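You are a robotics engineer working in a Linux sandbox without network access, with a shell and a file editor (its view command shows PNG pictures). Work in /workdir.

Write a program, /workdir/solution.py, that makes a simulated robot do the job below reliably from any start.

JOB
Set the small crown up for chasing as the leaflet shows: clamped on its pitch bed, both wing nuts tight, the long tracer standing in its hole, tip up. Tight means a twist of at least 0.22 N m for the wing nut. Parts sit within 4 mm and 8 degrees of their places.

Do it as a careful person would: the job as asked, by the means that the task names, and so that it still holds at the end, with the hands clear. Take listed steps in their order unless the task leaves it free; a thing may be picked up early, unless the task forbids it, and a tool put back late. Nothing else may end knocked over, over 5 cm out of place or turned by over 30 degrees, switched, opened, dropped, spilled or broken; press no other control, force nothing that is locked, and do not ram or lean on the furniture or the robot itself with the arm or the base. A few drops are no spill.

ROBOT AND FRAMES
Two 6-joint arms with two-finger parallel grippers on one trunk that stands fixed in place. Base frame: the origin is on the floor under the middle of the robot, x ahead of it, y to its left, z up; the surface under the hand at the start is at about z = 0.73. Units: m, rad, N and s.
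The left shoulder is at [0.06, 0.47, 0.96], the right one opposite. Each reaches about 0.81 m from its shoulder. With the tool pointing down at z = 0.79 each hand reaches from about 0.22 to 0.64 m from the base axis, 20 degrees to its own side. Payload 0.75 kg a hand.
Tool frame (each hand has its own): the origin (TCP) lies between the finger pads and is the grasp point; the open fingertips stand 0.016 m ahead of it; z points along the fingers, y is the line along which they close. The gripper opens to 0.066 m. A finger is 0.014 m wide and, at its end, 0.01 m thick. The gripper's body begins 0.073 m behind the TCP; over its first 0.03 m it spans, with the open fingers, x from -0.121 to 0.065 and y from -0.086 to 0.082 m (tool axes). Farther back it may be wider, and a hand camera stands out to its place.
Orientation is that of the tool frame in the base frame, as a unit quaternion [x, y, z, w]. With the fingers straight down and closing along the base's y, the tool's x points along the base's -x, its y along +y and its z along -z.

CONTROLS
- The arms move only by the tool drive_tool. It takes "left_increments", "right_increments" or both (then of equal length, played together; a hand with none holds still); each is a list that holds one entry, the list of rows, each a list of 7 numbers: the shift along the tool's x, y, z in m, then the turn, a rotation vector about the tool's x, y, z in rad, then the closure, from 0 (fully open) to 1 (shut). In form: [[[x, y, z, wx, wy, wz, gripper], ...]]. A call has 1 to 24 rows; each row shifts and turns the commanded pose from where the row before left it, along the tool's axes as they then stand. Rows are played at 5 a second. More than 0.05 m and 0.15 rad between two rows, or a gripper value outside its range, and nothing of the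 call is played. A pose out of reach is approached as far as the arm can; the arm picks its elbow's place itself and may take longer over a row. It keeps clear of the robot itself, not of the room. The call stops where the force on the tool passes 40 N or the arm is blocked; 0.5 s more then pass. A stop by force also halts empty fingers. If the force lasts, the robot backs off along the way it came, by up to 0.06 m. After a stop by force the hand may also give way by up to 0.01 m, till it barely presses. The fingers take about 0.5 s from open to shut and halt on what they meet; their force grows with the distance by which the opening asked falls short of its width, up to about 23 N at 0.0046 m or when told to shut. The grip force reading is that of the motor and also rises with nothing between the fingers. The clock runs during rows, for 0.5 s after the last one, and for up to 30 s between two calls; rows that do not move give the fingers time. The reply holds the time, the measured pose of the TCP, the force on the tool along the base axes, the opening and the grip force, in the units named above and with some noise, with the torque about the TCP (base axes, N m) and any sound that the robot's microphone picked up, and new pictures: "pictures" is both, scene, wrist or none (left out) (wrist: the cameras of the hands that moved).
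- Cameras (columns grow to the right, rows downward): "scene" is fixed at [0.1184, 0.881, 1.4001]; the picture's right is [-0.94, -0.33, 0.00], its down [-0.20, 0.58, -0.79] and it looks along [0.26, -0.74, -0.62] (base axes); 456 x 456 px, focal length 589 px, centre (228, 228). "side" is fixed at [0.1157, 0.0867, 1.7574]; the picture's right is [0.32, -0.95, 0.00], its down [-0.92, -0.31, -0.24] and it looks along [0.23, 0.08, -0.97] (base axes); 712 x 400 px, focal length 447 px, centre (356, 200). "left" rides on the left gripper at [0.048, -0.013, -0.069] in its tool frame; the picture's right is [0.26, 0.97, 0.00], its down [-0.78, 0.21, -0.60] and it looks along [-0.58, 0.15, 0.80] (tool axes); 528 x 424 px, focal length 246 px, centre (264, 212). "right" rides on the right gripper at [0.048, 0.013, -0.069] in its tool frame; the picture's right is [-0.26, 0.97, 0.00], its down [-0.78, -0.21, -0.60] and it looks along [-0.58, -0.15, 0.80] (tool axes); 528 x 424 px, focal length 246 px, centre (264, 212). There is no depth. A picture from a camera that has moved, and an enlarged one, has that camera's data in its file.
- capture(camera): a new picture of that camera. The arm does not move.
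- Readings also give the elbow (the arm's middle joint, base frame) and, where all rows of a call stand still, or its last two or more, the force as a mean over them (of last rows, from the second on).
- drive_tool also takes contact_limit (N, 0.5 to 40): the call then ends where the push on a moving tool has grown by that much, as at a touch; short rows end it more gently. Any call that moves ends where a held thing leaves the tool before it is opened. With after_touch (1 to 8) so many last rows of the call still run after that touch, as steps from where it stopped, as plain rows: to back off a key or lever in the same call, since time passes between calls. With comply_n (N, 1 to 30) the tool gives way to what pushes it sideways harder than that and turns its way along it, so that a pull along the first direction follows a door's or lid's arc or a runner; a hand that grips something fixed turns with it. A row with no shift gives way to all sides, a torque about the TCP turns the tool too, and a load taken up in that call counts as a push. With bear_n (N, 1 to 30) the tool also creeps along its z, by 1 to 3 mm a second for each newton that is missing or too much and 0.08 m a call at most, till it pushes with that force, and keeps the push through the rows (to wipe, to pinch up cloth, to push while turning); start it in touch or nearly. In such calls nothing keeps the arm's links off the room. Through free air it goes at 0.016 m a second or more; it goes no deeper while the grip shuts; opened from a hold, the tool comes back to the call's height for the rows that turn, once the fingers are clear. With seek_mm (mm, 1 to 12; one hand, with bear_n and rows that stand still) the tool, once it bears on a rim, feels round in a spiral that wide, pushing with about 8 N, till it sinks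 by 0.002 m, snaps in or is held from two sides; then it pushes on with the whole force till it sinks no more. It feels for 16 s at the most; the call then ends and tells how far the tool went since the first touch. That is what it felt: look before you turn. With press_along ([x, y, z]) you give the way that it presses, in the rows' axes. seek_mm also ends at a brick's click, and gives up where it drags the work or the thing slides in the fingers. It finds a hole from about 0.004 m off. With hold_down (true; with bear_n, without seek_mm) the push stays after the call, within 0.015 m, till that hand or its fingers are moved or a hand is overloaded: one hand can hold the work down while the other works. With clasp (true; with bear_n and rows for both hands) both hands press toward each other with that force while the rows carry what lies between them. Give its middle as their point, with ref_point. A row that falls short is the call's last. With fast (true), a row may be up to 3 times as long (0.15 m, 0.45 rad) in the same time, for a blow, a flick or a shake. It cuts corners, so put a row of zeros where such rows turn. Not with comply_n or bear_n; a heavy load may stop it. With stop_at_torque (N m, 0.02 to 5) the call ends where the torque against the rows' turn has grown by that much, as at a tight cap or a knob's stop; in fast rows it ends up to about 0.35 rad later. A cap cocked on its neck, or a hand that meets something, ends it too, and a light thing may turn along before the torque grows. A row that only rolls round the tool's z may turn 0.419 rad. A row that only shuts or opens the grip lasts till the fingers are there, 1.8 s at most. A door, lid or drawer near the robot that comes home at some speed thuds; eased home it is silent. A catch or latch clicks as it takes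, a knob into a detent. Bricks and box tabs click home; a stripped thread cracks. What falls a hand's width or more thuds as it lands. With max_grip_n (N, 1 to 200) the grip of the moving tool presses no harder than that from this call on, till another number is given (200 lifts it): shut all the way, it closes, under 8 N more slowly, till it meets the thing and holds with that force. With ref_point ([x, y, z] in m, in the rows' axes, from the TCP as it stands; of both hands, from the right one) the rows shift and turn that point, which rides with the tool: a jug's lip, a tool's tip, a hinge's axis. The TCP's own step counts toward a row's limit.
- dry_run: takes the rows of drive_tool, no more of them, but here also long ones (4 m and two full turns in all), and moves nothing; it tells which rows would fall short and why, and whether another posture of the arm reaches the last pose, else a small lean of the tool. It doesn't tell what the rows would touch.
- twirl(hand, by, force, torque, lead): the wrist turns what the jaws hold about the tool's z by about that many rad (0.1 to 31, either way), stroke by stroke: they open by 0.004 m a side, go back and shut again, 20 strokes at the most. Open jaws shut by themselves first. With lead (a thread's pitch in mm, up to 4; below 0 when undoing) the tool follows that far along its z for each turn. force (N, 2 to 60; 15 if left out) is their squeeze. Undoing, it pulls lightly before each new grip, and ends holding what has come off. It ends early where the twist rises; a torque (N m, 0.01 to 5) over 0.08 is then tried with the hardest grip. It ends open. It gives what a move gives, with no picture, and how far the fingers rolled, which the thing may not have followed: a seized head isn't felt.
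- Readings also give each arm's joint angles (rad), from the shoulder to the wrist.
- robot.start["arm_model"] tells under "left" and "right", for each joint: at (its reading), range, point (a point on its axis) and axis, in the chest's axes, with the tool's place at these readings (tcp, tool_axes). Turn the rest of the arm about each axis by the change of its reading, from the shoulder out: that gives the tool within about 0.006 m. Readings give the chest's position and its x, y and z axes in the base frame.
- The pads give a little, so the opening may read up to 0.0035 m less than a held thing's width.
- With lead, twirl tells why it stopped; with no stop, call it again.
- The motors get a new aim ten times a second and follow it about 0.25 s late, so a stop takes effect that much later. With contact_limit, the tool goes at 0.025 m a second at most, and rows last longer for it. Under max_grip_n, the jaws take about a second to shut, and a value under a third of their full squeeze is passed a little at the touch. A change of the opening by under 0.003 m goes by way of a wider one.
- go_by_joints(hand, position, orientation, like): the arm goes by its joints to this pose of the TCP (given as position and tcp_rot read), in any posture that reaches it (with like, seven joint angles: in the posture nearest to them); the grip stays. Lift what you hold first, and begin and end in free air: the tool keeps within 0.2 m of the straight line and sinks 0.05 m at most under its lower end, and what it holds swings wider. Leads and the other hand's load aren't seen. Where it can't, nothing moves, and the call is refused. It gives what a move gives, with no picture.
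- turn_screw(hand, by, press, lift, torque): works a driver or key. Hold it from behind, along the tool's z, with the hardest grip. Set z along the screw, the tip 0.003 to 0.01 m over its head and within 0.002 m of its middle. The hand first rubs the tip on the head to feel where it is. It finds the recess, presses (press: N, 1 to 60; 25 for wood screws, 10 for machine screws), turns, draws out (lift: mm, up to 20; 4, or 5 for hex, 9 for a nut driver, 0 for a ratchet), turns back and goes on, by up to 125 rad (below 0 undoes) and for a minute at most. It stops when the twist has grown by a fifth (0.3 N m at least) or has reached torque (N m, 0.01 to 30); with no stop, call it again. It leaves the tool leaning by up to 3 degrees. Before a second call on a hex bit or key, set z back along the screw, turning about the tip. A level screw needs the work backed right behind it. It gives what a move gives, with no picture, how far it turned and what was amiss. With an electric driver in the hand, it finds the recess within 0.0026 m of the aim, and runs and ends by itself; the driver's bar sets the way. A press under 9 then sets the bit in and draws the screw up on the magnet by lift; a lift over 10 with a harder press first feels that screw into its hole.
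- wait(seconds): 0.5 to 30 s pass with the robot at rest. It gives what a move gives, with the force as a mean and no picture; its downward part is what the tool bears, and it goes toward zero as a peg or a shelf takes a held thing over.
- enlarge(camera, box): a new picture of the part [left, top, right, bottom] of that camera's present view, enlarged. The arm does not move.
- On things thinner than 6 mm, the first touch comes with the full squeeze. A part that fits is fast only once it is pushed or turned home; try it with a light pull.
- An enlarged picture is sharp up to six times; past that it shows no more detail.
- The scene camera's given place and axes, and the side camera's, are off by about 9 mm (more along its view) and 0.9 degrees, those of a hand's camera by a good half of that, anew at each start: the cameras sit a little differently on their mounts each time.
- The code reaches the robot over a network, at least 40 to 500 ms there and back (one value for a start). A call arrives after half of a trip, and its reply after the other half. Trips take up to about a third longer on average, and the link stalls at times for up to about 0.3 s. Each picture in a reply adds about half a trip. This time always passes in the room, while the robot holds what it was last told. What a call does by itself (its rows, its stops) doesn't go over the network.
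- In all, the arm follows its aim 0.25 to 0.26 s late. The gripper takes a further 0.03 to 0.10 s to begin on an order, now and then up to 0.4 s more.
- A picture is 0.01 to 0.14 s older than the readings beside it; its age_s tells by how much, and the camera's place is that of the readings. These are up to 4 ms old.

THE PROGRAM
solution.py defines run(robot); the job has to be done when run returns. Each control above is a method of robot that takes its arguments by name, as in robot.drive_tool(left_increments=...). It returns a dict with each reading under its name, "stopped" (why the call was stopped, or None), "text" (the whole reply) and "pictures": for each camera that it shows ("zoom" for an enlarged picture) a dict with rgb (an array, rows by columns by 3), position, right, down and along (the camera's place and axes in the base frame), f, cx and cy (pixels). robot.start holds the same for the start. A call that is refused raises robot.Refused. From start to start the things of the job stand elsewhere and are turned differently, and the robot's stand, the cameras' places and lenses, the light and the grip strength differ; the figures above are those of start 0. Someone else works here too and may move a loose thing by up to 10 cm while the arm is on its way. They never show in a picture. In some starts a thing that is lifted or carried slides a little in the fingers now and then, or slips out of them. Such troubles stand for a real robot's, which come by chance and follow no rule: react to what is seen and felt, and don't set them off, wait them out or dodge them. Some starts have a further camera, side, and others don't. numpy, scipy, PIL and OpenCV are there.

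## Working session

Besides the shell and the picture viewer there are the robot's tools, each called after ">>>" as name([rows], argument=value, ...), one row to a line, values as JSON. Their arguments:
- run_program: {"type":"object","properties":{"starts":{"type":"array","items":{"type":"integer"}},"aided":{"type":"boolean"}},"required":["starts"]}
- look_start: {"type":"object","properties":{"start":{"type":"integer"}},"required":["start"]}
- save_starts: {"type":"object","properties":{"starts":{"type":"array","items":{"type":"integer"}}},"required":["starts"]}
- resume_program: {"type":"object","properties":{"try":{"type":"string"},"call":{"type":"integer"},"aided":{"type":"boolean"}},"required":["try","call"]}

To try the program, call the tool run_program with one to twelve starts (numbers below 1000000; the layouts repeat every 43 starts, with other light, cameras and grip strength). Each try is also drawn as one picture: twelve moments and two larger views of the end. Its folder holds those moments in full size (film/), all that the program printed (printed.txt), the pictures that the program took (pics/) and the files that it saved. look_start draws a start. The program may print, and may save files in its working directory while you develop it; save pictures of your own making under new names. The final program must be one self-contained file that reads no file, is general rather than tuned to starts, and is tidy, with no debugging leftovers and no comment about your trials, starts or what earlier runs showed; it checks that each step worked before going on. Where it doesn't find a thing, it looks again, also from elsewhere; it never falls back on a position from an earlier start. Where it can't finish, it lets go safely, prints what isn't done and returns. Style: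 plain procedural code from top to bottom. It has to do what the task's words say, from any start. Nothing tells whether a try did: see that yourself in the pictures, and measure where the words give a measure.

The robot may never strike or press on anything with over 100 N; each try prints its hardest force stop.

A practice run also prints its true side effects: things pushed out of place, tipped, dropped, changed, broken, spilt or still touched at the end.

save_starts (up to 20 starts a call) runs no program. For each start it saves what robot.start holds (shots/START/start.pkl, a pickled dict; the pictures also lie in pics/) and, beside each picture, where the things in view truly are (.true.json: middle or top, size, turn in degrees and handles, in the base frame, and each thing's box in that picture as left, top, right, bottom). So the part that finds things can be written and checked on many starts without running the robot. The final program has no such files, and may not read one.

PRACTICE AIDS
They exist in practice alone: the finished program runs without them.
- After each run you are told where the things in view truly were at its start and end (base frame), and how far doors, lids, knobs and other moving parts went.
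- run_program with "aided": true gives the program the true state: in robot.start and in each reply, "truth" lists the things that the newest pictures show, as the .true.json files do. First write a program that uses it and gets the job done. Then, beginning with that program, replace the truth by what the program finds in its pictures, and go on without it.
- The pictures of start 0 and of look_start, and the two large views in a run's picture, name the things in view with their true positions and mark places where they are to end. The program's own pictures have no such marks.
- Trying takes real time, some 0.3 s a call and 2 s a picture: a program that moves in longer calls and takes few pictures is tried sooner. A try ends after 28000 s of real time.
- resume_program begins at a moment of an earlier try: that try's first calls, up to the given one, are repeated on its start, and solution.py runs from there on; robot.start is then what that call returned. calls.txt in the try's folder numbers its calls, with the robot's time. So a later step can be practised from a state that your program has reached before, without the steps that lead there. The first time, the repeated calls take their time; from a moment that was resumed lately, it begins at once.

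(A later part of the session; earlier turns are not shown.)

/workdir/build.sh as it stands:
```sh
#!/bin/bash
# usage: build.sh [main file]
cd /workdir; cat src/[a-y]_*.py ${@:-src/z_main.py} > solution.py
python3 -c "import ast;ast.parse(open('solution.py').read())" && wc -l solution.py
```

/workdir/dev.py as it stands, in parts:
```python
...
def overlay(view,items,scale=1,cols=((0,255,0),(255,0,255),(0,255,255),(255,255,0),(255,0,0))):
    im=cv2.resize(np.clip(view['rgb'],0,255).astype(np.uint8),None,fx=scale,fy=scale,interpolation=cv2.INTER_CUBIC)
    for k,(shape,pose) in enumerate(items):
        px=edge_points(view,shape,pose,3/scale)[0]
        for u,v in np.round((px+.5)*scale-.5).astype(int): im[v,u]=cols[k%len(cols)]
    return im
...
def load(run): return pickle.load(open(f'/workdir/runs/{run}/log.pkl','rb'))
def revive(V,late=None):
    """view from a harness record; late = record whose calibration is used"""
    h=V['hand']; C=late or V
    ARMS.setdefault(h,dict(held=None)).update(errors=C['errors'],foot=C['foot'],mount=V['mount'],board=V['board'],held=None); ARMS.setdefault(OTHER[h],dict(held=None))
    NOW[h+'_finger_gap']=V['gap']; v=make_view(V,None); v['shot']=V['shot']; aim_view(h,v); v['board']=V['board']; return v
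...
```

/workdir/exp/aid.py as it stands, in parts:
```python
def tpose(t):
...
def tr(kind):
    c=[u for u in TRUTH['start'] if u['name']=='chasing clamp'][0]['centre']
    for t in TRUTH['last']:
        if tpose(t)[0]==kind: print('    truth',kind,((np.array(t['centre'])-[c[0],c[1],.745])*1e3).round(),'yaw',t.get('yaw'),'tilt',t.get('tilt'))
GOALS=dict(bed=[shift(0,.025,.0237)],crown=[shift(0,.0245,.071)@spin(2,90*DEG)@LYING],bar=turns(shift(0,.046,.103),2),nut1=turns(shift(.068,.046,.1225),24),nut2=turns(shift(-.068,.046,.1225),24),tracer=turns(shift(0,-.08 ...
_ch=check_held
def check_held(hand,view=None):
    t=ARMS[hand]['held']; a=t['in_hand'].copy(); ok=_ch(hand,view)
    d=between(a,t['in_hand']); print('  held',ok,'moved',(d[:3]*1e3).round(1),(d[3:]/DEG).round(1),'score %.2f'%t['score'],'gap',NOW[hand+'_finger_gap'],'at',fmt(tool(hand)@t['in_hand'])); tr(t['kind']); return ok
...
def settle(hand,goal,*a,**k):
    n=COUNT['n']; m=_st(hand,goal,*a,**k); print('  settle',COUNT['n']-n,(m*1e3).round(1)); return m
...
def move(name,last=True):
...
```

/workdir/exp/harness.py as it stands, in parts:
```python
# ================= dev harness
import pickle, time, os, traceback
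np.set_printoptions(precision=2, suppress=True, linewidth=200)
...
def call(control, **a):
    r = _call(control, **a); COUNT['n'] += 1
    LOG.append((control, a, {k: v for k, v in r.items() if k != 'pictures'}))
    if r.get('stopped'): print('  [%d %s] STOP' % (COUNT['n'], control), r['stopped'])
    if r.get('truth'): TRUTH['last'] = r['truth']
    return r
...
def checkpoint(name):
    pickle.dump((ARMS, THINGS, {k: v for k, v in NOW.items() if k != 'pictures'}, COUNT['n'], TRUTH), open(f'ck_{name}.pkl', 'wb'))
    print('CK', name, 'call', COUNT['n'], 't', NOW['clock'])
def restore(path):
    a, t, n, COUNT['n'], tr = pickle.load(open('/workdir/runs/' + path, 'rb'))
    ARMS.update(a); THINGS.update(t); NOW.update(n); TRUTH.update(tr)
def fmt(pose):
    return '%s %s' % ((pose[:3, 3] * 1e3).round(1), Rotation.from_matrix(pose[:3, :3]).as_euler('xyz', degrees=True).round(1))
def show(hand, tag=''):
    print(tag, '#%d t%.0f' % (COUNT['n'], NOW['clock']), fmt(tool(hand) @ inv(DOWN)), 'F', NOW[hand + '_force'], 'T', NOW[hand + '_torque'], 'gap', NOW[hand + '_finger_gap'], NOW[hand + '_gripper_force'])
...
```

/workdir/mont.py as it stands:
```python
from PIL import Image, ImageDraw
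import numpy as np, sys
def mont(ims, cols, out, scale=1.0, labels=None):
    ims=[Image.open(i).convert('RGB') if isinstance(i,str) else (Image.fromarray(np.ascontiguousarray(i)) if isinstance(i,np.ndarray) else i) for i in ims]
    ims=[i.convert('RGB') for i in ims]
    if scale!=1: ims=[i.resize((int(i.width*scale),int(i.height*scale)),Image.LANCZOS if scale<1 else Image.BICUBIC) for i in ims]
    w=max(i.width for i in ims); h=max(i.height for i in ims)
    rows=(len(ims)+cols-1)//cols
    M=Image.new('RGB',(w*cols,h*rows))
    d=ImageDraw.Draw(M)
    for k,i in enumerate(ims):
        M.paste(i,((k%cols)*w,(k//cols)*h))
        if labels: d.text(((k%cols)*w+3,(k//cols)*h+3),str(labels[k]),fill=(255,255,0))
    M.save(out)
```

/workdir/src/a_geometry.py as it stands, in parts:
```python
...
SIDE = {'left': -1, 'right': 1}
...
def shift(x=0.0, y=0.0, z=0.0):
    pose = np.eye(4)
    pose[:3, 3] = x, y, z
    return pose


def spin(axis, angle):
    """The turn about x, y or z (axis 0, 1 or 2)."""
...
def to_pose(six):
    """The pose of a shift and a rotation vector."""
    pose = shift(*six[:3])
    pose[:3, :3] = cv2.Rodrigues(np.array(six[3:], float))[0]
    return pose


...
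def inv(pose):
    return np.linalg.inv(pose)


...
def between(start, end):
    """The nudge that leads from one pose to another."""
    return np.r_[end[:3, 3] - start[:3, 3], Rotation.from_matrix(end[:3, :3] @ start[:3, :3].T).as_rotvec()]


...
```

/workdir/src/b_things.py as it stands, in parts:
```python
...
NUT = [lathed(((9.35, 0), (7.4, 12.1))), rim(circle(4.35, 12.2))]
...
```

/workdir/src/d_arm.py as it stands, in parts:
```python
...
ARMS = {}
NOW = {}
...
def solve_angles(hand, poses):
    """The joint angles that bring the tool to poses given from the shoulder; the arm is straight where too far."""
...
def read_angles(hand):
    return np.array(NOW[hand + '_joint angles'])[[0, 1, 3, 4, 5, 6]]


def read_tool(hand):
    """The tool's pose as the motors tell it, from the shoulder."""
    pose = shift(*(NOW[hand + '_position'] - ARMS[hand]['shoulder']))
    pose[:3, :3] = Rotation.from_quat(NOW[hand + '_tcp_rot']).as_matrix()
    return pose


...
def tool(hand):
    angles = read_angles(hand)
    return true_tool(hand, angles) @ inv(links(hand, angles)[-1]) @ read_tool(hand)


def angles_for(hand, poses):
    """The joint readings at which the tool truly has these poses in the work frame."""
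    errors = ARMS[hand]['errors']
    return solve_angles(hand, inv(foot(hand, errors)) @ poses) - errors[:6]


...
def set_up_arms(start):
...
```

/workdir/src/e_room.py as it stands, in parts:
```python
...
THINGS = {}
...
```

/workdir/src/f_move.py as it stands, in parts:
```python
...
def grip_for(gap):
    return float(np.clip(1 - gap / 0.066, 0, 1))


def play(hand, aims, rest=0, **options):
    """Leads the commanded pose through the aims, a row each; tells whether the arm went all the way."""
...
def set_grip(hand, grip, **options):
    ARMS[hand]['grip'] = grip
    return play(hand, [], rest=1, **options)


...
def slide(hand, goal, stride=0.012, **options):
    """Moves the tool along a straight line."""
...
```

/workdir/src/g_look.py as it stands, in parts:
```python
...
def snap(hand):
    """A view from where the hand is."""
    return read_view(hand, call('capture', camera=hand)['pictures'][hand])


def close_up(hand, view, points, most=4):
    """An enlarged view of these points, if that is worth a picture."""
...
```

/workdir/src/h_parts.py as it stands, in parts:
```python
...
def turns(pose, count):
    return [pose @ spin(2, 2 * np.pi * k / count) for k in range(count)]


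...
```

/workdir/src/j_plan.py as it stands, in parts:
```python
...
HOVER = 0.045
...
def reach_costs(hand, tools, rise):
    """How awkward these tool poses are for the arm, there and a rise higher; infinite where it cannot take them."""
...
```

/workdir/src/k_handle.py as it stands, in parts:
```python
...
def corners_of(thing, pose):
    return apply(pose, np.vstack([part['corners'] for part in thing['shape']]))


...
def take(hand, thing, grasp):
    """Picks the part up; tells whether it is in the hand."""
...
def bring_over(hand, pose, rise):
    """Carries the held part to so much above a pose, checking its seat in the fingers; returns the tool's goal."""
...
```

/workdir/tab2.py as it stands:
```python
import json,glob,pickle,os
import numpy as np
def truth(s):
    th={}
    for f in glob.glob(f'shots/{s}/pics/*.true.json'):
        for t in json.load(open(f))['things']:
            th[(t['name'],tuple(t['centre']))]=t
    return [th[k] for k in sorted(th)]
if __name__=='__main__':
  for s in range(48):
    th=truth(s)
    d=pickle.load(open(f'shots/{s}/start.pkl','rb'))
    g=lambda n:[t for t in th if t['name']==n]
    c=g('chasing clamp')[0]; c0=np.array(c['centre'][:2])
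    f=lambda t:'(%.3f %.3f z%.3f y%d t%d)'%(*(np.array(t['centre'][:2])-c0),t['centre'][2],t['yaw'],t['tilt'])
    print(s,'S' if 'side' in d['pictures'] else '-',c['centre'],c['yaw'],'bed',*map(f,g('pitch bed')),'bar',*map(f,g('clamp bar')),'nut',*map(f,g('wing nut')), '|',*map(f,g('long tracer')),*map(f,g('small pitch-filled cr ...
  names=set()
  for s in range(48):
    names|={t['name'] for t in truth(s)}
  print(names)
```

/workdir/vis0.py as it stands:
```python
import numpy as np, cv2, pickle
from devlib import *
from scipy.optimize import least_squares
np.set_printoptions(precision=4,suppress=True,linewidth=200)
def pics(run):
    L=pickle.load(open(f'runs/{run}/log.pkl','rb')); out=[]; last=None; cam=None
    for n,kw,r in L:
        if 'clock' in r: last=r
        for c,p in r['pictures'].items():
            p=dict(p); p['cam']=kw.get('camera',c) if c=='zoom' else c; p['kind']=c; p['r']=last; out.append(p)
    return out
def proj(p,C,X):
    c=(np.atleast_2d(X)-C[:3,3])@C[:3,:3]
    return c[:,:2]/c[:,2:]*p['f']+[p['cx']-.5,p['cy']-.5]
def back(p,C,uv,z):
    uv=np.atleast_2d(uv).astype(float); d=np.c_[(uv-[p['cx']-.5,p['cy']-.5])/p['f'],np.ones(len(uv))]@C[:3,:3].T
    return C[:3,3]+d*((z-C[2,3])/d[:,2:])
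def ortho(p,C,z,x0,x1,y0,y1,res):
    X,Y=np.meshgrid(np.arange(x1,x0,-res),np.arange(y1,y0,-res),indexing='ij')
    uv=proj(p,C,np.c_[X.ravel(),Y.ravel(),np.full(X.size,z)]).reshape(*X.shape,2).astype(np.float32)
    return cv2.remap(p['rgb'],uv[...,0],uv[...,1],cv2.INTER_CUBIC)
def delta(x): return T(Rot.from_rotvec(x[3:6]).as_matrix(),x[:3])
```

View /workdir/pics/m.png

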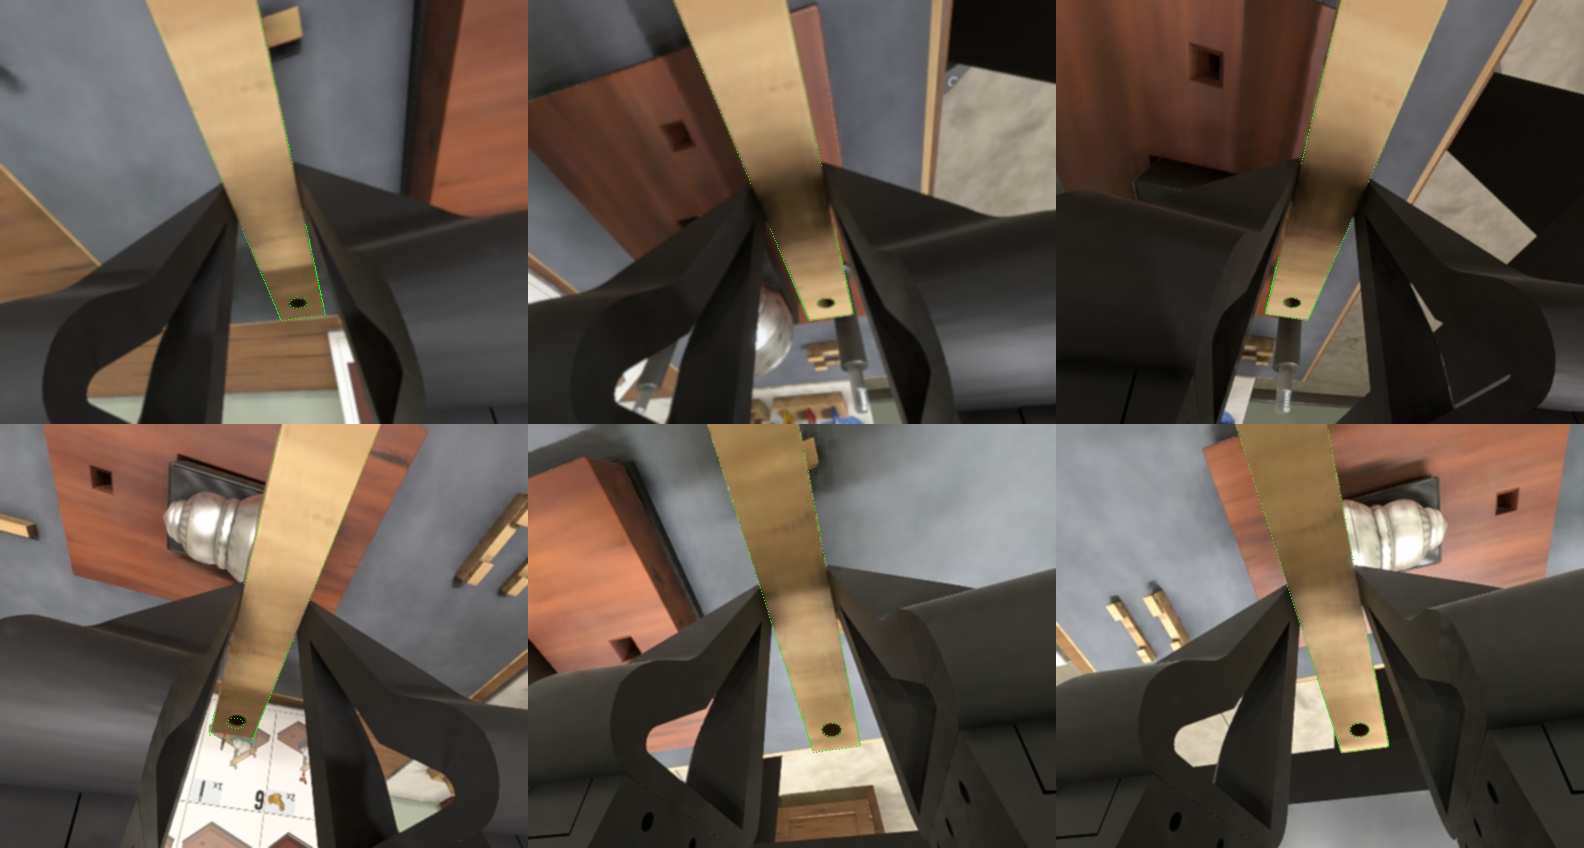

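```bash
cd /workdir
sed -i 's/bed=\[shift(0,.025,.0237)\],crown=\[shift(0,.0245,.071)/bed=[shift(0,.0245,.0237)],crown=[shift(0,.0198,.0702)/' exp/aid.py an19.py
python3 - <<'E'
s=open('/workdir/exp/harness.py').read()
s=s.replace("import pickle, time, os, traceback","import pickle, time, os, traceback, warnings\nwarnings.simplefilter('ignore')")
open('/workdir/exp/harness.py','w').write(s)
E
cat > exp/e3.py <<'E'
def main(robot):
    restore('012_start3/ck_bar.pkl')
    GOALS['nut1']=GOALS['nut2']
    p=move('nut1',last=False); h=p['hand']; t=THINGS['nut1']
    goal=bring_over(h,p['pose'],.005)
    settle(h,shift(z=.004)@goal,.0006,10,t['in_hand'][:3,3]); show(h); 
    v=snap(h); close_up(h,v,corners_of(t,tool(h)@t['in_hand'])); print(fmt(tool(h)@t['in_hand'])); tr('nut'); print(read_angles(h))
    checkpoint('over')
E
./build.sh exp/harness.py exp/aid.py exp/e3.py
```

```text
1162 solution.py
```

>>> resume_program(try="012_start3", call=134, aided=true)

```text
start 3: the program ran to its end; ended at 299 s after 26 calls; force stops 0; side effects: cc nut0 is still touched; picture: runs/013_start3/film.png
truly, at the start (base frame, m): pitch bed middle [0.498, 0.236, 0.76], turned 175.0 degrees; small pitch-filled crown middle [0.377, 0.297, 0.78], turned 0.0 degrees; clamp bar middle [0.437, -0.138, 0.761], turned -90.0 degrees; long tracer middle [0.55, -0.233, 0.764], turned -90.0 degrees; wing nut middle [0.356, -0.27, 0.756], turned 34.0 degrees; wing nut middle [0.621, -0.103, 0.756], turned -128.0 degrees; chasing clamp middle [0.417, 0.052, 0.807], turned -90.0 degrees; grey work board middle [0.452, 0.052, 0.747], turned -90.0 degrees
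truly, at the end (base frame, m): pitch bed middle [0.417, 0.076, 0.784], turned -90.0 degrees; small pitch-filled crown middle [0.417, 0.072, 0.815], turned 0.0 degrees; clamp bar middle [0.417, 0.057, 0.843], turned 91.0 degrees; long tracer middle [0.55, -0.233, 0.764], turned -90.0 degrees; wing nut middle [0.349, 0.098, 0.878], turned -89.0 degrees; wing nut middle [0.621, -0.103, 0.756], turned -128.0 degrees; chasing clamp middle [0.417, 0.052, 0.807], turned -90.0 degrees; grey work board middle [0.452, 0.052, 0.747], turned -90.0 degrees; blue name plate middle [0.417, 0.555, 0.766], turned -90.0 degrees; red name plate middle [0.465, 0.555, 0.766], turned -90.0 degrees; plate block middle [0.465, 0.555, 0.74], turned -90.0 degrees; yellow name plate middle [0.513, 0.555, 0.766], turned -90.0 degrees; leaflet middle [0.77, 0.081, 0.863], turned -87.0 degrees
nut1 ('right', np.int64(10), '[-68.   46.  122.5] [  0.   0. -90.]', np.True_)
  settle 2 [-0.6 -0.5 -1.3]
  settle 6 [-0.9 -1.3 -0.6]
  held True moved [-0.4 -0.2 -0.1] [ 0.2 -0.4  0.1] score 0.67 gap 0.0159 at [ -62.5 -323.6   43.5] [ 0.3  0.6 33.1]
    truth nut [ -62. -324.   54.] yaw 33.0 tilt 1
    truth nut [ 204. -155.   11.] yaw -128.0 tilt 0
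  sight right True [-0.1  0.1  0.  -0.   0.   0.1]
  held True moved [0.3 0.1 0.4] [-0.1  0.5  0.1] score 0.67 gap 0.0159 at [-65.3  44.3 164.1] [  0.3  -0.2 -90.2]
    truth nut [-65.  44. 175.] yaw -90.0 tilt 1
    truth nut [ 204. -155.   11.] yaw -128.0 tilt 0
  settle 3 [-0.3 -0.1  0.4]
 #158 t297 [-67.6  38.2 144.8] [ -0.1  19.5 -89.8] F [4.8, 10.7, 6.1] T [-0.14, 0.05, 0.0] gap 0.0149 33.3
[-67.7  46.1 126.1] [ -0.1   0.  -90. ]
    truth nut [-68.  46. 133.] yaw -89.0 tilt 0
    truth nut [ 204. -155.   11.] yaw -128.0 tilt 0
[1.03 0.89 0.77 0.22 1.17 2.51]
CK over call 160 t 297.1
```

```bash
cd /workdir && cat > an24.py <<'E'
from dev import *
L,V=load(sys.argv[1]); h=sys.argv[2]
for c,a,r in L:
    if 'clock' in r: print(c,len(a.get(h+'_increments',[[]])[0]),r['clock'],r[h+'_position'],r[h+'_finger_gap'],r[h+'_gripper_force'],r[h+'_force'])
print(L[-3][2]['text'])
ims=[]
for v in V[-6:]:
    w=revive(v); ims.append(overlay(w,[(NUT,w['tool']@v['held'][1])] if v['held'] else []))
mont(ims,3,'pics/m.png')
E
OMP_NUM_THREADS=1 python3 an24.py 013_start3 right | cut -c1-400 | tail -32
```

```text
drive_tool 2 273.8 [0.3614, -0.2644, 0.7615] 0.0377 0.1 [5.7, 2.6, -2.1]
drive_tool 2 275.2 [0.3611, -0.2636, 0.7615] 0.0377 0.1 [7.4, 3.9, -4.9]
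drive_tool 2 276.6 [0.3582, -0.2644, 0.7624] 0.0376 0.0 [5.9, 2.8, -4.9]
drive_tool 2 277.9 [0.3617, -0.2623, 0.764] 0.0376 0.1 [-0.6, -0.3, -5.5]
drive_tool 2 279.3 [0.3612, -0.263, 0.7633] 0.0376 0.0 [2.5, 1.5, 2.5]
drive_tool 1 280.7 [0.3612, -0.2634, 0.7632] 0.0159 32.9 [-0.9, 0.4, 1.7]
drive_tool 7 283.1 [0.3597, -0.2652, 0.8059] 0.0159 32.9 [-0.5, 0.5, -5.5]
drive_tool 18 289.2 [0.3509, 0.09, 0.9308] 0.0159 33.1 [-8.9, -14.4, -2.4]
drive_tool 6 292.9 [0.3486, 0.0915, 0.895] 0.0153 33.4 [3.2, 4.6, 1.5]
drive_tool 2 294.4 [0.349, 0.0923, 0.8952] 0.0153 33.3 [-1.5, -0.9, 1.9]
drive_tool 2 295.7 [0.3483, 0.0923, 0.8943] 0.0153 33.0 [-1.1, -0.8, 2.2]
drive_tool 2 297.1 [0.349, 0.0916, 0.8928] 0.0149 33.3 [4.8, 10.7, 6.1]
clock: 297.1
left_position: [0.3252, 0.4298, 1.0509]
left_tcp_rot: [0.0, 0.999, -0.014, 0.042]
left_force: [1.8, -0.6, 1.7]
left_torque: [-0.01, 0.0, 0.06]
left_finger_gap: 0.0297
left_gripper_force: 0.1
left_joint angles: [0.14, -0.356, 0.0, 1.967, 0.016, 1.445, 0.138]
left_elbow: [0.0122, 0.4776, 1.2623]
right_position: [0.349, 0.0916, 0.8928]
right_tcp_rot: [0.68, 0.709, 0.13, -0.134]
right_force: [4.8, 10.7, 6.1]
right_torque: [-0.14, 0.05, 0.0]
right_finger_gap: 0.0149
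right_gripper_force: 33.3
right_joint angles: [1.033, 0.885, 0.0, 0.771, 0.216, 1.173, 2.508]
right_elbow: [0.197, -0.2399, 1.1031]
right joints allow a turn about the tool's z of: [0.524, -5.585]
chest position: [-0.0, 0.0, 0.96]
chest axes: [[1.0, 0.0, 0.0001], [0.0, 1.0, 0.0001], [-0.0001, -0.0001, 1.0]]
```

View /workdir/pics/m.png

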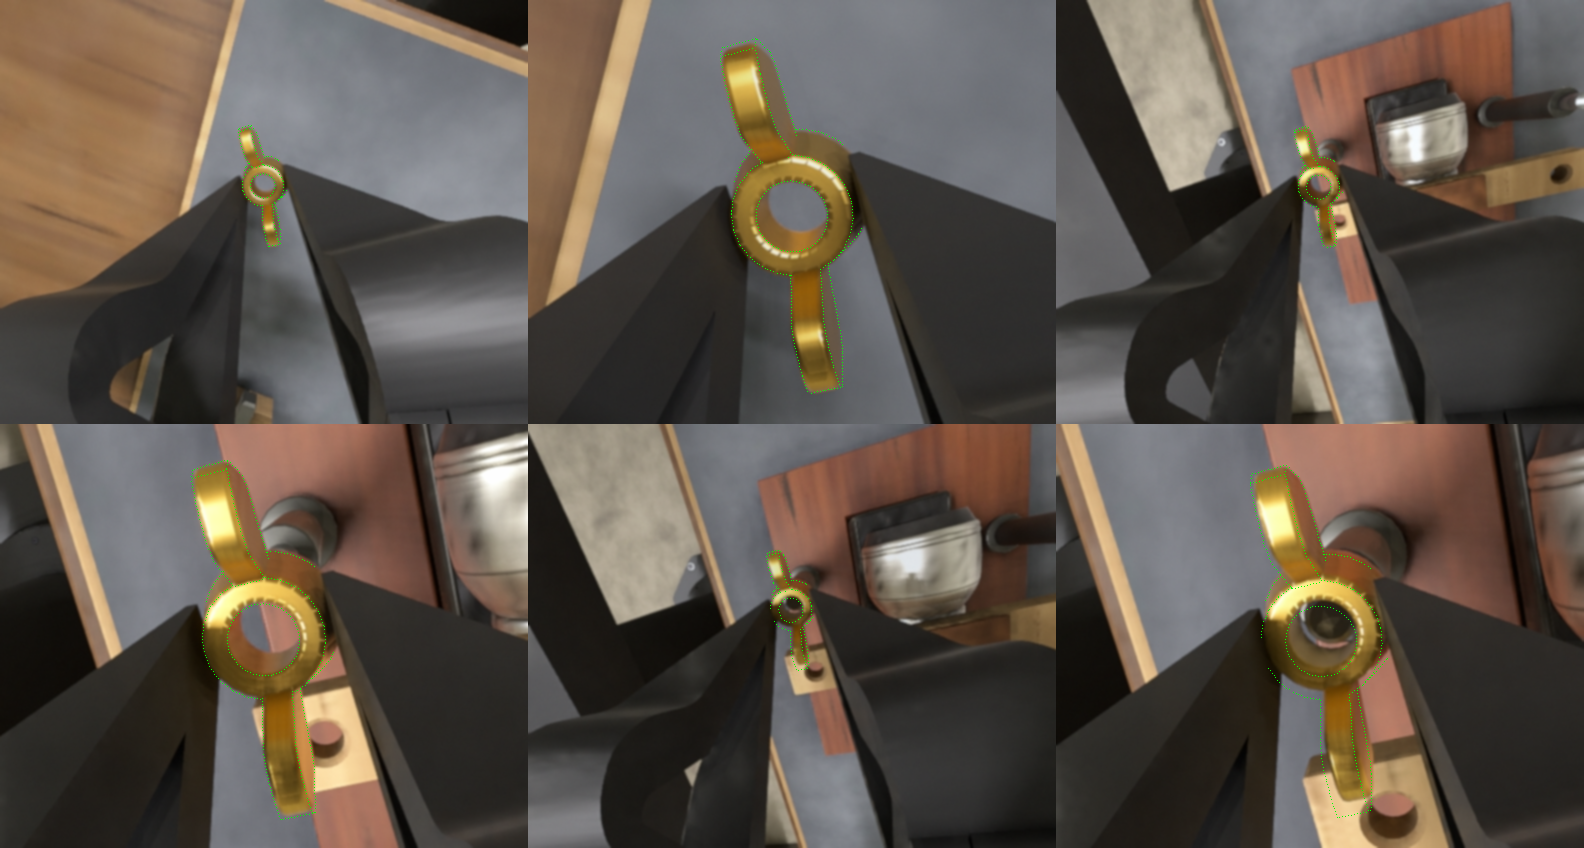

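```bash
cd /workdir
cat > exp/e4.py <<'E'
def main(robot):
    restore('012_start42/ck_cal.pkl')
    t=THINGS['nut1']; h='right'
    gs=[g for g in t['grasps'] if g['width']<.02 and abs(g['tool'][2,2])>.999]
    g=min(gs,key=lambda g:reach_costs(h,t['pose']@g['tool'],HOVER))
    print(take(h,t,g))
    goals=turns(shift(-.068,.046,.122),24)
    P=min(goals,key=lambda P:abs(angles_for(h,P@inv(t['in_hand']))[5]+2.6))
    goal=bring_over(h,P,.010)
    for z in (.012,.009,.007,.005):
        settle(h,shift(z=z)@goal,.0006,6,t['in_hand'][:3,3]); show(h)
        check_held(h); goal=P@inv(t['in_hand'])
    print(read_angles(h))
    checkpoint('over')
E
./build.sh exp/harness.py exp/aid.py exp/e4.py
```

```text
1168 solution.py
```

>>> resume_program(try="012_start42", call=30, aided=true)

```text
start 42: the program ran to its end; ended at 115 s after 47 calls; force stops 0; side effects: cc nut0 is still touched; picture: runs/014_start42/film.png
truly, at the start (base frame, m): pitch bed middle [0.489, 0.282, 0.76], turned -31.0 degrees; small pitch-filled crown middle [0.377, 0.197, 0.78], turned 0.0 degrees; clamp bar middle [0.437, -0.238, 0.761], turned -90.0 degrees; long tracer middle [0.55, -0.333, 0.764], turned -90.0 degrees; wing nut middle [0.504, -0.415, 0.756], turned -112.0 degrees; wing nut middle [0.613, -0.181, 0.756], turned 146.0 degrees; chasing clamp middle [0.417, -0.048, 0.807], turned -90.0 degrees; grey work board middle [0.452, -0.048, 0.747], turned -90.0 degrees
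truly, at the end (base frame, m): pitch bed middle [0.489, 0.282, 0.76], turned -31.0 degrees; small pitch-filled crown middle [0.376, 0.197, 0.78], turned 0.0 degrees; clamp bar middle [0.437, -0.238, 0.761], turned -90.0 degrees; long tracer middle [0.55, -0.333, 0.764], turned -90.0 degrees; wing nut middle [0.349, -0.001, 0.883], turned -150.0 degrees; wing nut middle [0.613, -0.181, 0.756], turned 146.0 degrees; chasing clamp middle [0.417, -0.048, 0.807], turned -90.0 degrees; grey work board middle [0.452, -0.048, 0.747], turned -90.0 degrees; blue name plate middle [0.417, 0.455, 0.766], turned -90.0 degrees; red name plate middle [0.465, 0.455, 0.766], turned -90.0 degrees; yellow name plate middle [0.513, 0.455, 0.766], turned -90.0 degrees; plate block middle [0.465, 0.455, 0.74], turned -90.0 degrees; blue checked cloth middle [0.504, 0.631, 0.747]; leaflet middle [0.77, -0.046, 0.863], turned -93.0 degrees; divider middle [0.665, 0.428, 0.768], turned -90.0 degrees; divider middle [0.665, 0.472, 0.768], turned -90.0 degrees
  settle 2 [-1.7 -0.1 -0.6]
  settle 3 [-0.1  0.3 -0.7]
  held True moved [-0.6  0.4  0.6] [ 0.2 -1.6 -0.1] score 0.66 gap 0.016 at [  86.3 -367.2   41.9] [  -0.2   -1.2 -111.7]
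    truth nut [  86. -366.   54.] yaw -112.0 tilt 0
    truth nut [ 196. -133.   11.] yaw 146.0 tilt 0
True
  sight right True [-0.1 -0.3 -0.1  0.4  0.2  0. ]
  held True moved [ 0.4  0.1 -0.2] [-0.   1.   0.1] score 0.71 gap 0.016 at [-66.3  45.4 167.5] [   1.2    1.3 -150. ]
    truth nut [-67.  46. 178.] yaw -150.0 tilt 2
    truth nut [ 196. -133.   11.] yaw 146.0 tilt 0
  settle 6 [ 0.4  1.1 -2.6]
 #54 t96 [-71.8  43.6 157.3] [   0.3    0.6 -149.8] F [-8.2, -14.4, -2.9] T [0.11, -0.05, 0.05] gap 0.016 24.6
  held True moved [ 0.1 -0.1 -0. ] [-0. -0.  0.] score 0.71 gap 0.016 at [-68.3  45.  136.6] [   0.2    0.1 -149.9]
    truth nut [-69.  46. 146.] yaw -150.0 tilt 1
    truth nut [ 196. -133.   11.] yaw 146.0 tilt 0
  settle 6 [ 0.1  0.2 -0.1]
 #62 t104 [-71.5  44.4 151.8] [   0.1    0.3 -149.9] F [7.8, 11.8, -1.2] T [0.07, -0.05, 0.05] gap 0.016 23.7
  held True moved [-0.1  0.   0. ] [-0.   0.1  0. ] score 0.72 gap 0.016 at [-68.2  45.7 131. ] [  -0.   -0. -150.]
    truth nut [-68.  46. 141.] yaw -150.0 tilt 0
    truth nut [ 196. -133.   11.] yaw 146.0 tilt 0
  settle 6 [0.4 1.3 1. ]
 #70 t110 [-71.6  43.6 148.9] [   0.3    0.1 -150.2] F [2.8, 3.8, 2.8] T [-0.09, 0.03, 0.13] gap 0.016 23.6
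  held True moved [0.1 0.  0.1] [0. 0. 0.] score 0.73 gap 0.016 at [-68.3  44.7 128. ] [   0.1   -0.3 -150.4]
    truth nut [-69.  45. 138.] yaw -150.0 tilt 0
    truth nut [ 196. -133.   11.] yaw 146.0 tilt 0
  settle 3 [ 0.   0.1 -0.6]
 #75 t114 [-71.4  44.6 148.5] [   0.1    0.3 -149.7] F [-6.4, -8.9, -1.0] T [-0.12, 0.07, 0.09] gap 0.016 24.0
  held True moved [ 0.1 -0.1 -0.1] [ 0.   0.1 -0. ] score 0.72 gap 0.016 at [-68.   46.  127.7] [  -0.     0.  -149.8]
    truth nut [-68.  47. 138.] yaw -150.0 tilt 0
    truth nut [ 196. -133.   11.] yaw 146.0 tilt 0
[ 1.01  0.78  0.91 -0.01  1.48 -2.66]
CK over call 77 t 114.3
```

```bash
cd /workdir && cat > exp/e5.py <<'E'
def nutshow(h,t,tag=''):
    P=tool(h)@t['in_hand']; print(tag,'#%d'%COUNT['n'],fmt(P),'F',NOW[h+'_force'],'T',NOW[h+'_torque'],'gap',NOW[h+'_finger_gap'],NOW.get('sound',''))
def main(robot):
    restore('014_start42/ck_over.pkl')
    t=THINGS['nut1']; h='right'
    P=tool(h)@t['in_hand']; yaw=np.arctan2(P[1,0],P[0,0])
    G=lambda z,a:shift(-.068,.046,z)@spin(2,yaw-a)@inv(t['in_hand'])
    for z in (.125,.123,.121,.119):
        slide(h,G(z,0),.002,rest=2,learn=False); nutshow(h,t,'down')
    for k in range(1,11):
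        slide(h,G(.119,k*.5),rest=2,learn=False); nutshow(h,t,'turn')
        if k%3==0: check_held(h)
    print([l for l in NOW['text'].split('\n') if not l.startswith(('left','right_','chest','clock'))])
    set_grip(h,grip_for(.03)); v=snap(h); tr('nut'); close_up(h,v,corners_of(t,tool(h)@t['in_hand']))
    checkpoint('open')
E
python3 - <<'E'
s=open('/workdir/exp/aid.py').read()
s=s.replace("""        if tpose(t)[0]==kind: print(""","""        if tpose(t)[0]==kind and (kind!='nut' or t['centre'][2]>.77 or not any(u['name']=='wing nut' and u['centre'][2]>.77 for u in TRUTH['last'])): print(""")
open('/workdir/exp/aid.py','w').write(s)
E
./build.sh exp/harness.py exp/aid.py exp/e5.py
```

```text
1169 solution.py
```

>>> resume_program(try="014_start42", call=77, aided=true)

```text
start 42: the program ran to its end; ended at 146 s after 23 calls; force stops 0; side effects: none; picture: runs/015_start42/film.png
truly, at the start (base frame, m): pitch bed middle [0.489, 0.282, 0.76], turned -31.0 degrees; small pitch-filled crown middle [0.377, 0.197, 0.78], turned 0.0 degrees; clamp bar middle [0.437, -0.238, 0.761], turned -90.0 degrees; long tracer middle [0.55, -0.333, 0.764], turned -90.0 degrees; wing nut middle [0.504, -0.415, 0.756], turned -112.0 degrees; wing nut middle [0.613, -0.181, 0.756], turned 146.0 degrees; chasing clamp middle [0.417, -0.048, 0.807], turned -90.0 degrees; grey work board middle [0.452, -0.048, 0.747], turned -90.0 degrees
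truly, at the end (base frame, m): pitch bed middle [0.489, 0.282, 0.76], turned -31.0 degrees; small pitch-filled crown middle [0.376, 0.197, 0.78], turned 0.0 degrees; clamp bar middle [0.437, -0.238, 0.761], turned -90.0 degrees; long tracer middle [0.549, -0.333, 0.764], turned -90.0 degrees; wing nut middle [0.349, -0.002, 0.877], turned -52.0 degrees; wing nut middle [0.613, -0.181, 0.756], turned 146.0 degrees; chasing clamp middle [0.417, -0.048, 0.807], turned -90.0 degrees; grey work board middle [0.452, -0.048, 0.747], turned -90.0 degrees; blue name plate middle [0.417, 0.455, 0.766], turned -90.0 degrees; red name plate middle [0.465, 0.455, 0.766], turned -90.0 degrees; yellow name plate middle [0.513, 0.455, 0.766], turned -90.0 degrees; plate block middle [0.465, 0.455, 0.74], turned -90.0 degrees; blue checked cloth middle [0.504, 0.631, 0.747]; leaflet middle [0.77, -0.046, 0.863], turned -93.0 degrees; divider middle [0.665, 0.428, 0.768], turned -90.0 degrees; divider middle [0.665, 0.472, 0.768], turned -90.0 degrees
down #78 [-66.4  46.3 123.8] [  -0.2    0.3 -149.9] F [1.0, -0.8, 2.0] T [0.19, -0.01, 0.13] gap 0.0157 
down #79 [-66.3  46.3 123.9] [  -0.     0.4 -150. ] F [-1.0, -2.8, 1.1] T [0.19, -0.04, 0.12] gap 0.0157 
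down #80 [-66.3  46.  123.9] [  -0.     0.5 -150. ] F [8.7, 10.3, 7.8] T [-0.02, 0.09, -0.09] gap 0.0157 
down #81 [-66.3  46.3 123.8] [  -0.     0.5 -149.9] F [4.7, 5.9, 13.6] T [-0.24, -0.02, -0.1] gap 0.0157 
turn #82 [-66.5  45.4 123.6] [  -0.1    0.1 -178.6] F [-5.9, -12.9, 8.2] T [-0.08, -0.12, 0.13] gap 0.0157 
turn #83 [-66.8  45.  123.4] [  0.    0.1 152.9] F [1.5, -3.7, 16.6] T [-0.39, 0.19, 0.08] gap 0.0157 
turn #84 [-67.3  44.7 123.3] [ -0.1   0.1 124.5] F [-10.8, -21.9, 14.7] T [-0.18, -0.02, 0.08] gap 0.0157 
  held True moved [-1.5  0.1 -0. ] [-0.1 -0.4 -1.1] score 0.40 gap 0.0157 at [-68.2  45.9 123.3] [  0.1  -0.3 125.7]
    truth nut [-68.  46. 133.] yaw 138.0 tilt 0
turn #87 [-68.7  49.8 120.1] [-0.1 -0.6 96. ] F [-10.4, -22.2, 12.8] T [0.01, -0.07, 0.09] gap 0.0165 
turn #88 [-67.5  49.5 120. ] [ 0.2 -0.8 67.4] F [5.9, 10.0, 13.3] T [-0.15, -0.07, 0.14] gap 0.0165 
turn #89 [-66.5  48.3 120.3] [ 0.2 -0.6 38.4] F [11.1, 17.1, -3.3] T [0.32, -0.28, 0.09] gap 0.0165 
  held True moved [ 2.9 -0.1 -2.8] [0.6 0.2 0.1] score 0.39 gap 0.0165 at [-68.8  46.4 123.1] [-0.3 -0.4 38.3]
    truth nut [-68.  46. 133.] yaw 64.0 tilt 0
turn #92 [-68.7  46.9 122.9] [ 0.  -0.3 10.2] F [10.0, 15.8, 3.5] T [-0.25, -0.03, 0.15] gap 0.0165 
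turn #93 [-67.9  46.8 123.2] [  0.7  -0.1 -18.7] F [8.6, 14.3, 3.7] T [-0.28, 0.06, 0.12] gap 0.0165 
turn #94 [-68.   46.9 122.7] [  0.6   0.3 -47.7] F [6.6, 10.9, 6.8] T [-0.15, 0.27, 0.1] gap 0.0165 
  held True moved [-0.1  0.   0.3] [ 0.4 -0.2 -0.7] score 0.37 gap 0.0165 at [-67.9  46.9 122.5] [  0.2   0.1 -47. ]
    truth nut [-68.  46. 133.] yaw -22.0 tilt 0
turn #97 [-67.5  46.4 122.7] [  0.5   0.1 -76.1] F [7.5, 11.6, 0.1] T [-0.07, 0.24, 0.12] gap 0.0165 
["right joints allow a turn about the tool's z of: [0.698, -5.411]"]
    truth nut [-68.  46. 132.] yaw -52.0 tilt 0
CK open call 100 t 145.3
```

```bash
cd /workdir && cat > an25.py <<'E'
from dev import *
L,V=load(sys.argv[1]); sel=eval(sys.argv[2])
ims=[]
for k in sel:
    v=V[k]; w=revive(v); ims.append(overlay(w,w['hiding'] if len(sys.argv)>3 else []))
mont(ims,4,'pics/m.png',.7,labels=[V[k]['n'] for k in sel])
E
OMP_NUM_THREADS=1 python3 an25.py 015_start42 "[1,3,5,7]"
```

```text
(no output)
```

View /workdir/pics/m.png

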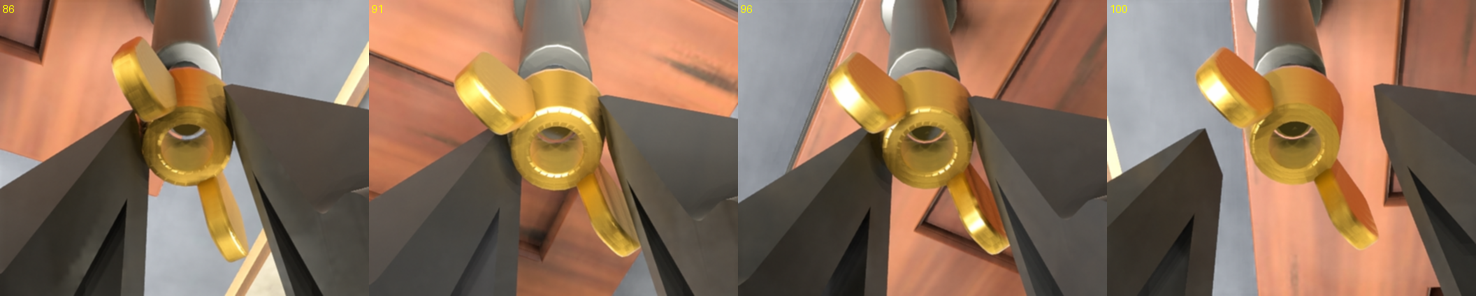

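```bash
cd /workdir
cat > an26.py <<'E'
from dev import *
L,V=load(sys.argv[1]); s=int(sys.argv[1].split('start')[1]); h=sys.argv[2]
st=pickle.load(open(f'shots/{s}/start.pkl','rb')); set_up_arms(st)
aim=ARMS[h]['aim']; D=[]; pq=None
for c,a,r in L:
    if c=='drive_tool' and h+'_increments' in a:
        for row in a[h+'_increments'][0]: aim=aim@to_pose(row[:6])
        NOW.update(r); qc=solve_angles(h,aim); q=solve_angles(h,read_tool(h))
        if pq is not None:
            D.append((qc-pc,q-pq,qc-q))
            if np.abs(qc-pc).max()<.06: print('dc',((qc-pc)*1e3).round().astype(int),'dq',((q-pq)*1e3).round().astype(int),'lead',((qc-q)*1e3).round().astype(int),'cart',(between(read_tool(h),aim)*1e3).round(1))
            else: print('--- big', 'lead',((qc-q)*1e3).round().astype(int),q.round(2))
        pq,pc=q,qc
E
OMP_NUM_THREADS=1 python3 an26.py 012_start42 left | sed -n 8,62p
```

```text
--- big lead [  0   0  -1 -25  -5   3] [ 0.45  0.6   1.51 -0.05  1.03 -0.1 ]
dc [-17  22  29  -1 -46 -26] dq [-12  19  15  -3 -47 -29] lead [ -5   3  12 -22  -5   6] cart [-1.   7.1 -4.2 20.9  1.6 -1.5]
dc [-5  2  9 10 -3  9] dq [-5  5  8  9 -2 -1] lead [ -5   0  13 -21  -6  15] cart [-0.9  7.  -3.4 18.8 -0.6  8.5]
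--- big lead [ -5   2   8 -25  -1  15] [ 0.43  0.67  1.55 -0.05  0.91 -0.13]
dc [  0  10 -16  -3  -4  -1] dq [-1 11 -6 -5 -3  6] lead [ -5   1  -2 -23  -2   8] cart [  3.6   4.9   0.3  14.9 -11.3  -1.1]
dc [0 0 0 0 0 0] dq [ 1  1 -3  0  2  1] lead [ -6   0   0 -23  -4   7] cart [  3.3   5.4  -0.   14.9 -11.3  -1.1]
--- big lead [ -5 -32  -9 -22   2   6] [ 0.43  0.6   1.54 -0.05  1.01 -0.13]
--- big lead [  3   7 -21 -14   6  -1] [ 0.61  0.68  1.36 -0.04  1.11 -1.49]
--- big lead [  2   2   1 -15   1   0] [ 0.61  0.75  1.37 -0.05  1.02 -1.5 ]
dc [ 0  2  2  6 -8 10] dq [  0   4   3   5 -11   2] lead [  2   1   1 -14   5   8] cart [-0.1  1.9 -0.3 12.9 -2.6 -0.9]
dc [ -1  10   0   1 -10  -1] dq [ 1  5  1 -1 -9  0] lead [  1   5   0 -12   3   8] cart [-0.3  2.3 -2.7 13.   0.7  0.7]
dc [0 0 0 0 0 0] dq [ 0  0  1  1 -2 -1] lead [  1   6  -1 -13   5   8] cart [-0.4  2.5 -2.6 14.8  1.6  0.8]
--- big lead [ -1 -21  -5 -16   2   8] [ 0.61  0.68  1.35 -0.05  1.11 -1.5 ]
--- big lead [ -4  -1  -6 -12  -5  10] [0.34 0.7  1.32 0.66 1.28 1.08]
--- big lead [ -3   2  -5 -16  -1   9] [0.34 0.8  1.32 0.66 1.28 1.08]
dc [  0  41 -24 -17  -8 -19] dq [  0  40 -19 -13  -8 -10] lead [ -2   3 -10 -20  -1   0] cart [  3.1   3.4  -1.3  14.1 -12.6  -7.7]
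dc [  0  54  -8  13 -35 -34] dq [  1  55 -12  13 -35 -38] lead [ -3   3  -6 -20  -1   4] cart [ 2.3  3.9 -1.8 15.5 -7.7 -4.5]
dc [-1  8 12 -4 -5 -2] dq [ 0  9 -4 -2  0  3] lead [ -4   1  10 -22  -6   0] cart [-1.5  6.2 -5.2 20.7 -0.6 -6.1]
dc [ -1 -24   6  -1  -5  -4] dq [ 0 -1  8 -6 -9 -1] lead [ -5 -22   8 -17  -2  -3] cart [  2.8   4.1   7.1   7.7 -20.2  -6.4]
dc [0 0 0 0 0 0] dq [ 0 -1  3  1 -2 -5] lead [ -4 -20   5 -18   0   2] cart [  3.1   4.    7.1   9.7 -18.5  -4.4]
--- big lead [ -5 -38  -4 -11   1   9] [0.34 0.83 1.3  0.63 1.29 1.09]
--- big lead [ 0 -4  2  0 -3  1] [0.8  0.74 1.36 0.74 0.68 1.83]
dc [  3  55 -20  19 -36 -41] dq [  0  56 -10  26 -37 -38] lead [ 2 -5 -8 -8 -3 -2] cart [  2.2  -2.5   5.5  -5.9 -17.2  -5.7]
dc [  3   7  -2   0  -5 -12] dq [  4   4   0   3  -8 -12] lead [  1  -3 -10 -10  -1  -2] cart [  2.5  -2.1   4.5  -3.6 -16.8  -7.8]
dc [-7  2 -2 -7  6  0] dq [  0   4 -10 -23  10   3] lead [-6 -5 -2  6 -5 -5] cart [  4.7   0.3   4.3 -10.   -8.1   8.1]
dc [ -2 -26  17  13  -7  -3] dq [-1  0  2 13 -4 -2] lead [ -7 -31  13   6  -8  -6] cart [  5.    1.   14.9 -18.8 -18.8  10. ]
dc [  0  49   5  35 -21 -34] dq [  0  14  11  31 -20 -27] lead [ -7   4   6  10  -9 -13] cart [ 3.1  3.4 -3.7  0.2 -1.9  7.5]
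dc [0 0 0 0 0 0] dq [-1  0 -1  5 -6  1] lead [ -7   4   7   4  -2 -14] cart [ 1.6  4.  -4.3  4.8 -0.2 -0.5]
--- big lead [ -7 -25  -2  -5   2   0] [0.81 0.74 1.34 0.71 0.69 1.86]
--- big lead [ -4 -18   9 -20   0  17] [0.63 0.34 1.93 0.16 0.78 2.05]
dc [ 18  53   0 -35 -29  31] dq [ 12  30   7 -37 -33  37] lead [  2   5   3 -18   4  11] cart [-1.3  2.9 -3.1 17.   2.9 -3.5]
--- big lead [ -1   7   6 -19   7   4] [0.64 0.44 1.94 0.14 0.67 2.06]
dc [-6 11  0 -7 -7 -3] dq [ 1 13 -1 -1  3 -8] lead [ -8   5   7 -26  -3   9] cart [ 0.9  7.1 -3.9 19.7 -1.8 -2.5]
dc [ -3 -19   1  -7  -5   8] dq [ -1   2   0 -19  -4  12] lead [-10 -16   7 -13  -5   5] cart [  3.9   4.2   4.8  -0.4 -15.9   5.6]
dc [-2 -4  0 14 -2 -9] dq [ -3  -5   3  19 -11  -8] lead [ -9 -15   5 -18   5   4] cart [  3.1   5.    4.6   6.5 -10.8  -0.6]
dc [  1  18 -10  -7  11   7] dq [ 0 -1  1 -1 10  1] lead [ -8   5  -6 -24   5  10] cart [ 4.   4.6 -0.9 14.7 -5.1  0. ]
dc [0 0 0 0 0 0] dq [ 0  1 -2 -4  3  0] lead [ -8   4  -4 -20   2  10] cart [ 3.5  4.2 -1.  11.8 -4.9  2.8]
--- big lead [ -5 -18 -15 -21   7  12] [0.64 0.35 1.93 0.11 0.79 2.09]
--- big lead [-1 -2 -4 -2 -4 -2] [0.91 0.87 0.85 0.05 1.27 2.46]
--- big lead [ -2 -13  28  -1 -20  -5] [0.91 0.89 0.87 0.07 1.22 2.44]
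dc [ -4 -26  17   1 -18  -5] dq [ -2  -2  31   5 -33  -7] lead [ -4 -37  14  -5  -5  -4] cart [  3.6   0.8  17.4 -18.9 -21.9  -0.1]
dc [  0  -5  -1 -11   5  11] dq [  0   0  -1 -12  12   4] lead [ -3 -42  15  -4 -13   4] cart [  4.3  -0.9  20.5 -29.2 -27.2   6.9]
dc [  1  -5   1   8 -10  -7] dq [  0  -6  -1   6 -13   0] lead [ -3 -41  16  -2 -10  -3] cart [  3.   -0.3  19.5 -25.4 -23.6   0. ]
dc [ 0 31  2  2  7 -2] dq [ 0  2 -1 -1 10 -1] lead [ -3 -12  19   1 -13  -4] cart [ 0.5  1.8  1.2 -4.3 -3.6 -0.4]
dc [  0 -23   3   3  -7  -1] dq [  0  -2   8   3 -14   1] lead [ -2 -33  15   0  -6  -6] cart [  1.7   0.2  14.7 -18.  -15.5  -3.2]
dc [  0  49  21   2 -48  -9] dq [  0  15  31   5 -56  -8] lead [-2  1  5 -3  3 -7] cart [ 0.1  2.7 -2.4  8.9  2.  -6.1]
dc [0 0 0 0 0 0] dq [-1  2 -3  1  7 -2] lead [-2 -1  8 -4 -5 -6] cart [ 0.5  1.9 -2.1  4.5 -2.1 -4.5]
--- big lead [ -1 -35  18  -8 -14   7] [0.91 0.86 0.85 0.07 1.26 2.44]
--- big lead [ 14  -2  -3 -27   5   9] [ 0.13 -0.36  1.97  0.02  1.44  0.14]
```

```bash
cd /workdir && cat > exp/e6.py <<'E'
def main(robot):
    restore('014_start42/ck_over.pkl')
    h='right'
    slide(h,shift(z=.02)@tool(h),rest=1)
    P0=read_tool(h); q0=solve_angles(h,P0)
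    def sh(tag): print(tag,(between(P0,read_tool(h))*1e3).round(1),((solve_angles(h,read_tool(h))-q0)*1e3).round(1))
    for k in range(3): call('wait',seconds=.5); sh('wait')
    for k in range(4): play(h,[],rest=1); sh('zero')
    for k in range(3): play(h,[],rest=10); sh('zero10')
    for k in range(8): play(h,[shift(z=-.0001)@ARMS[h]['aim']],rest=1); sh('0.1')
    for k in range(14): play(h,[shift(z=-.001)@ARMS[h]['aim']],rest=1); sh('1.0')
    for k in range(2): call('wait',seconds=.5); sh('wait')
E
./build.sh exp/harness.py exp/aid.py exp/e6.py
```

```text
1166 solution.py
```

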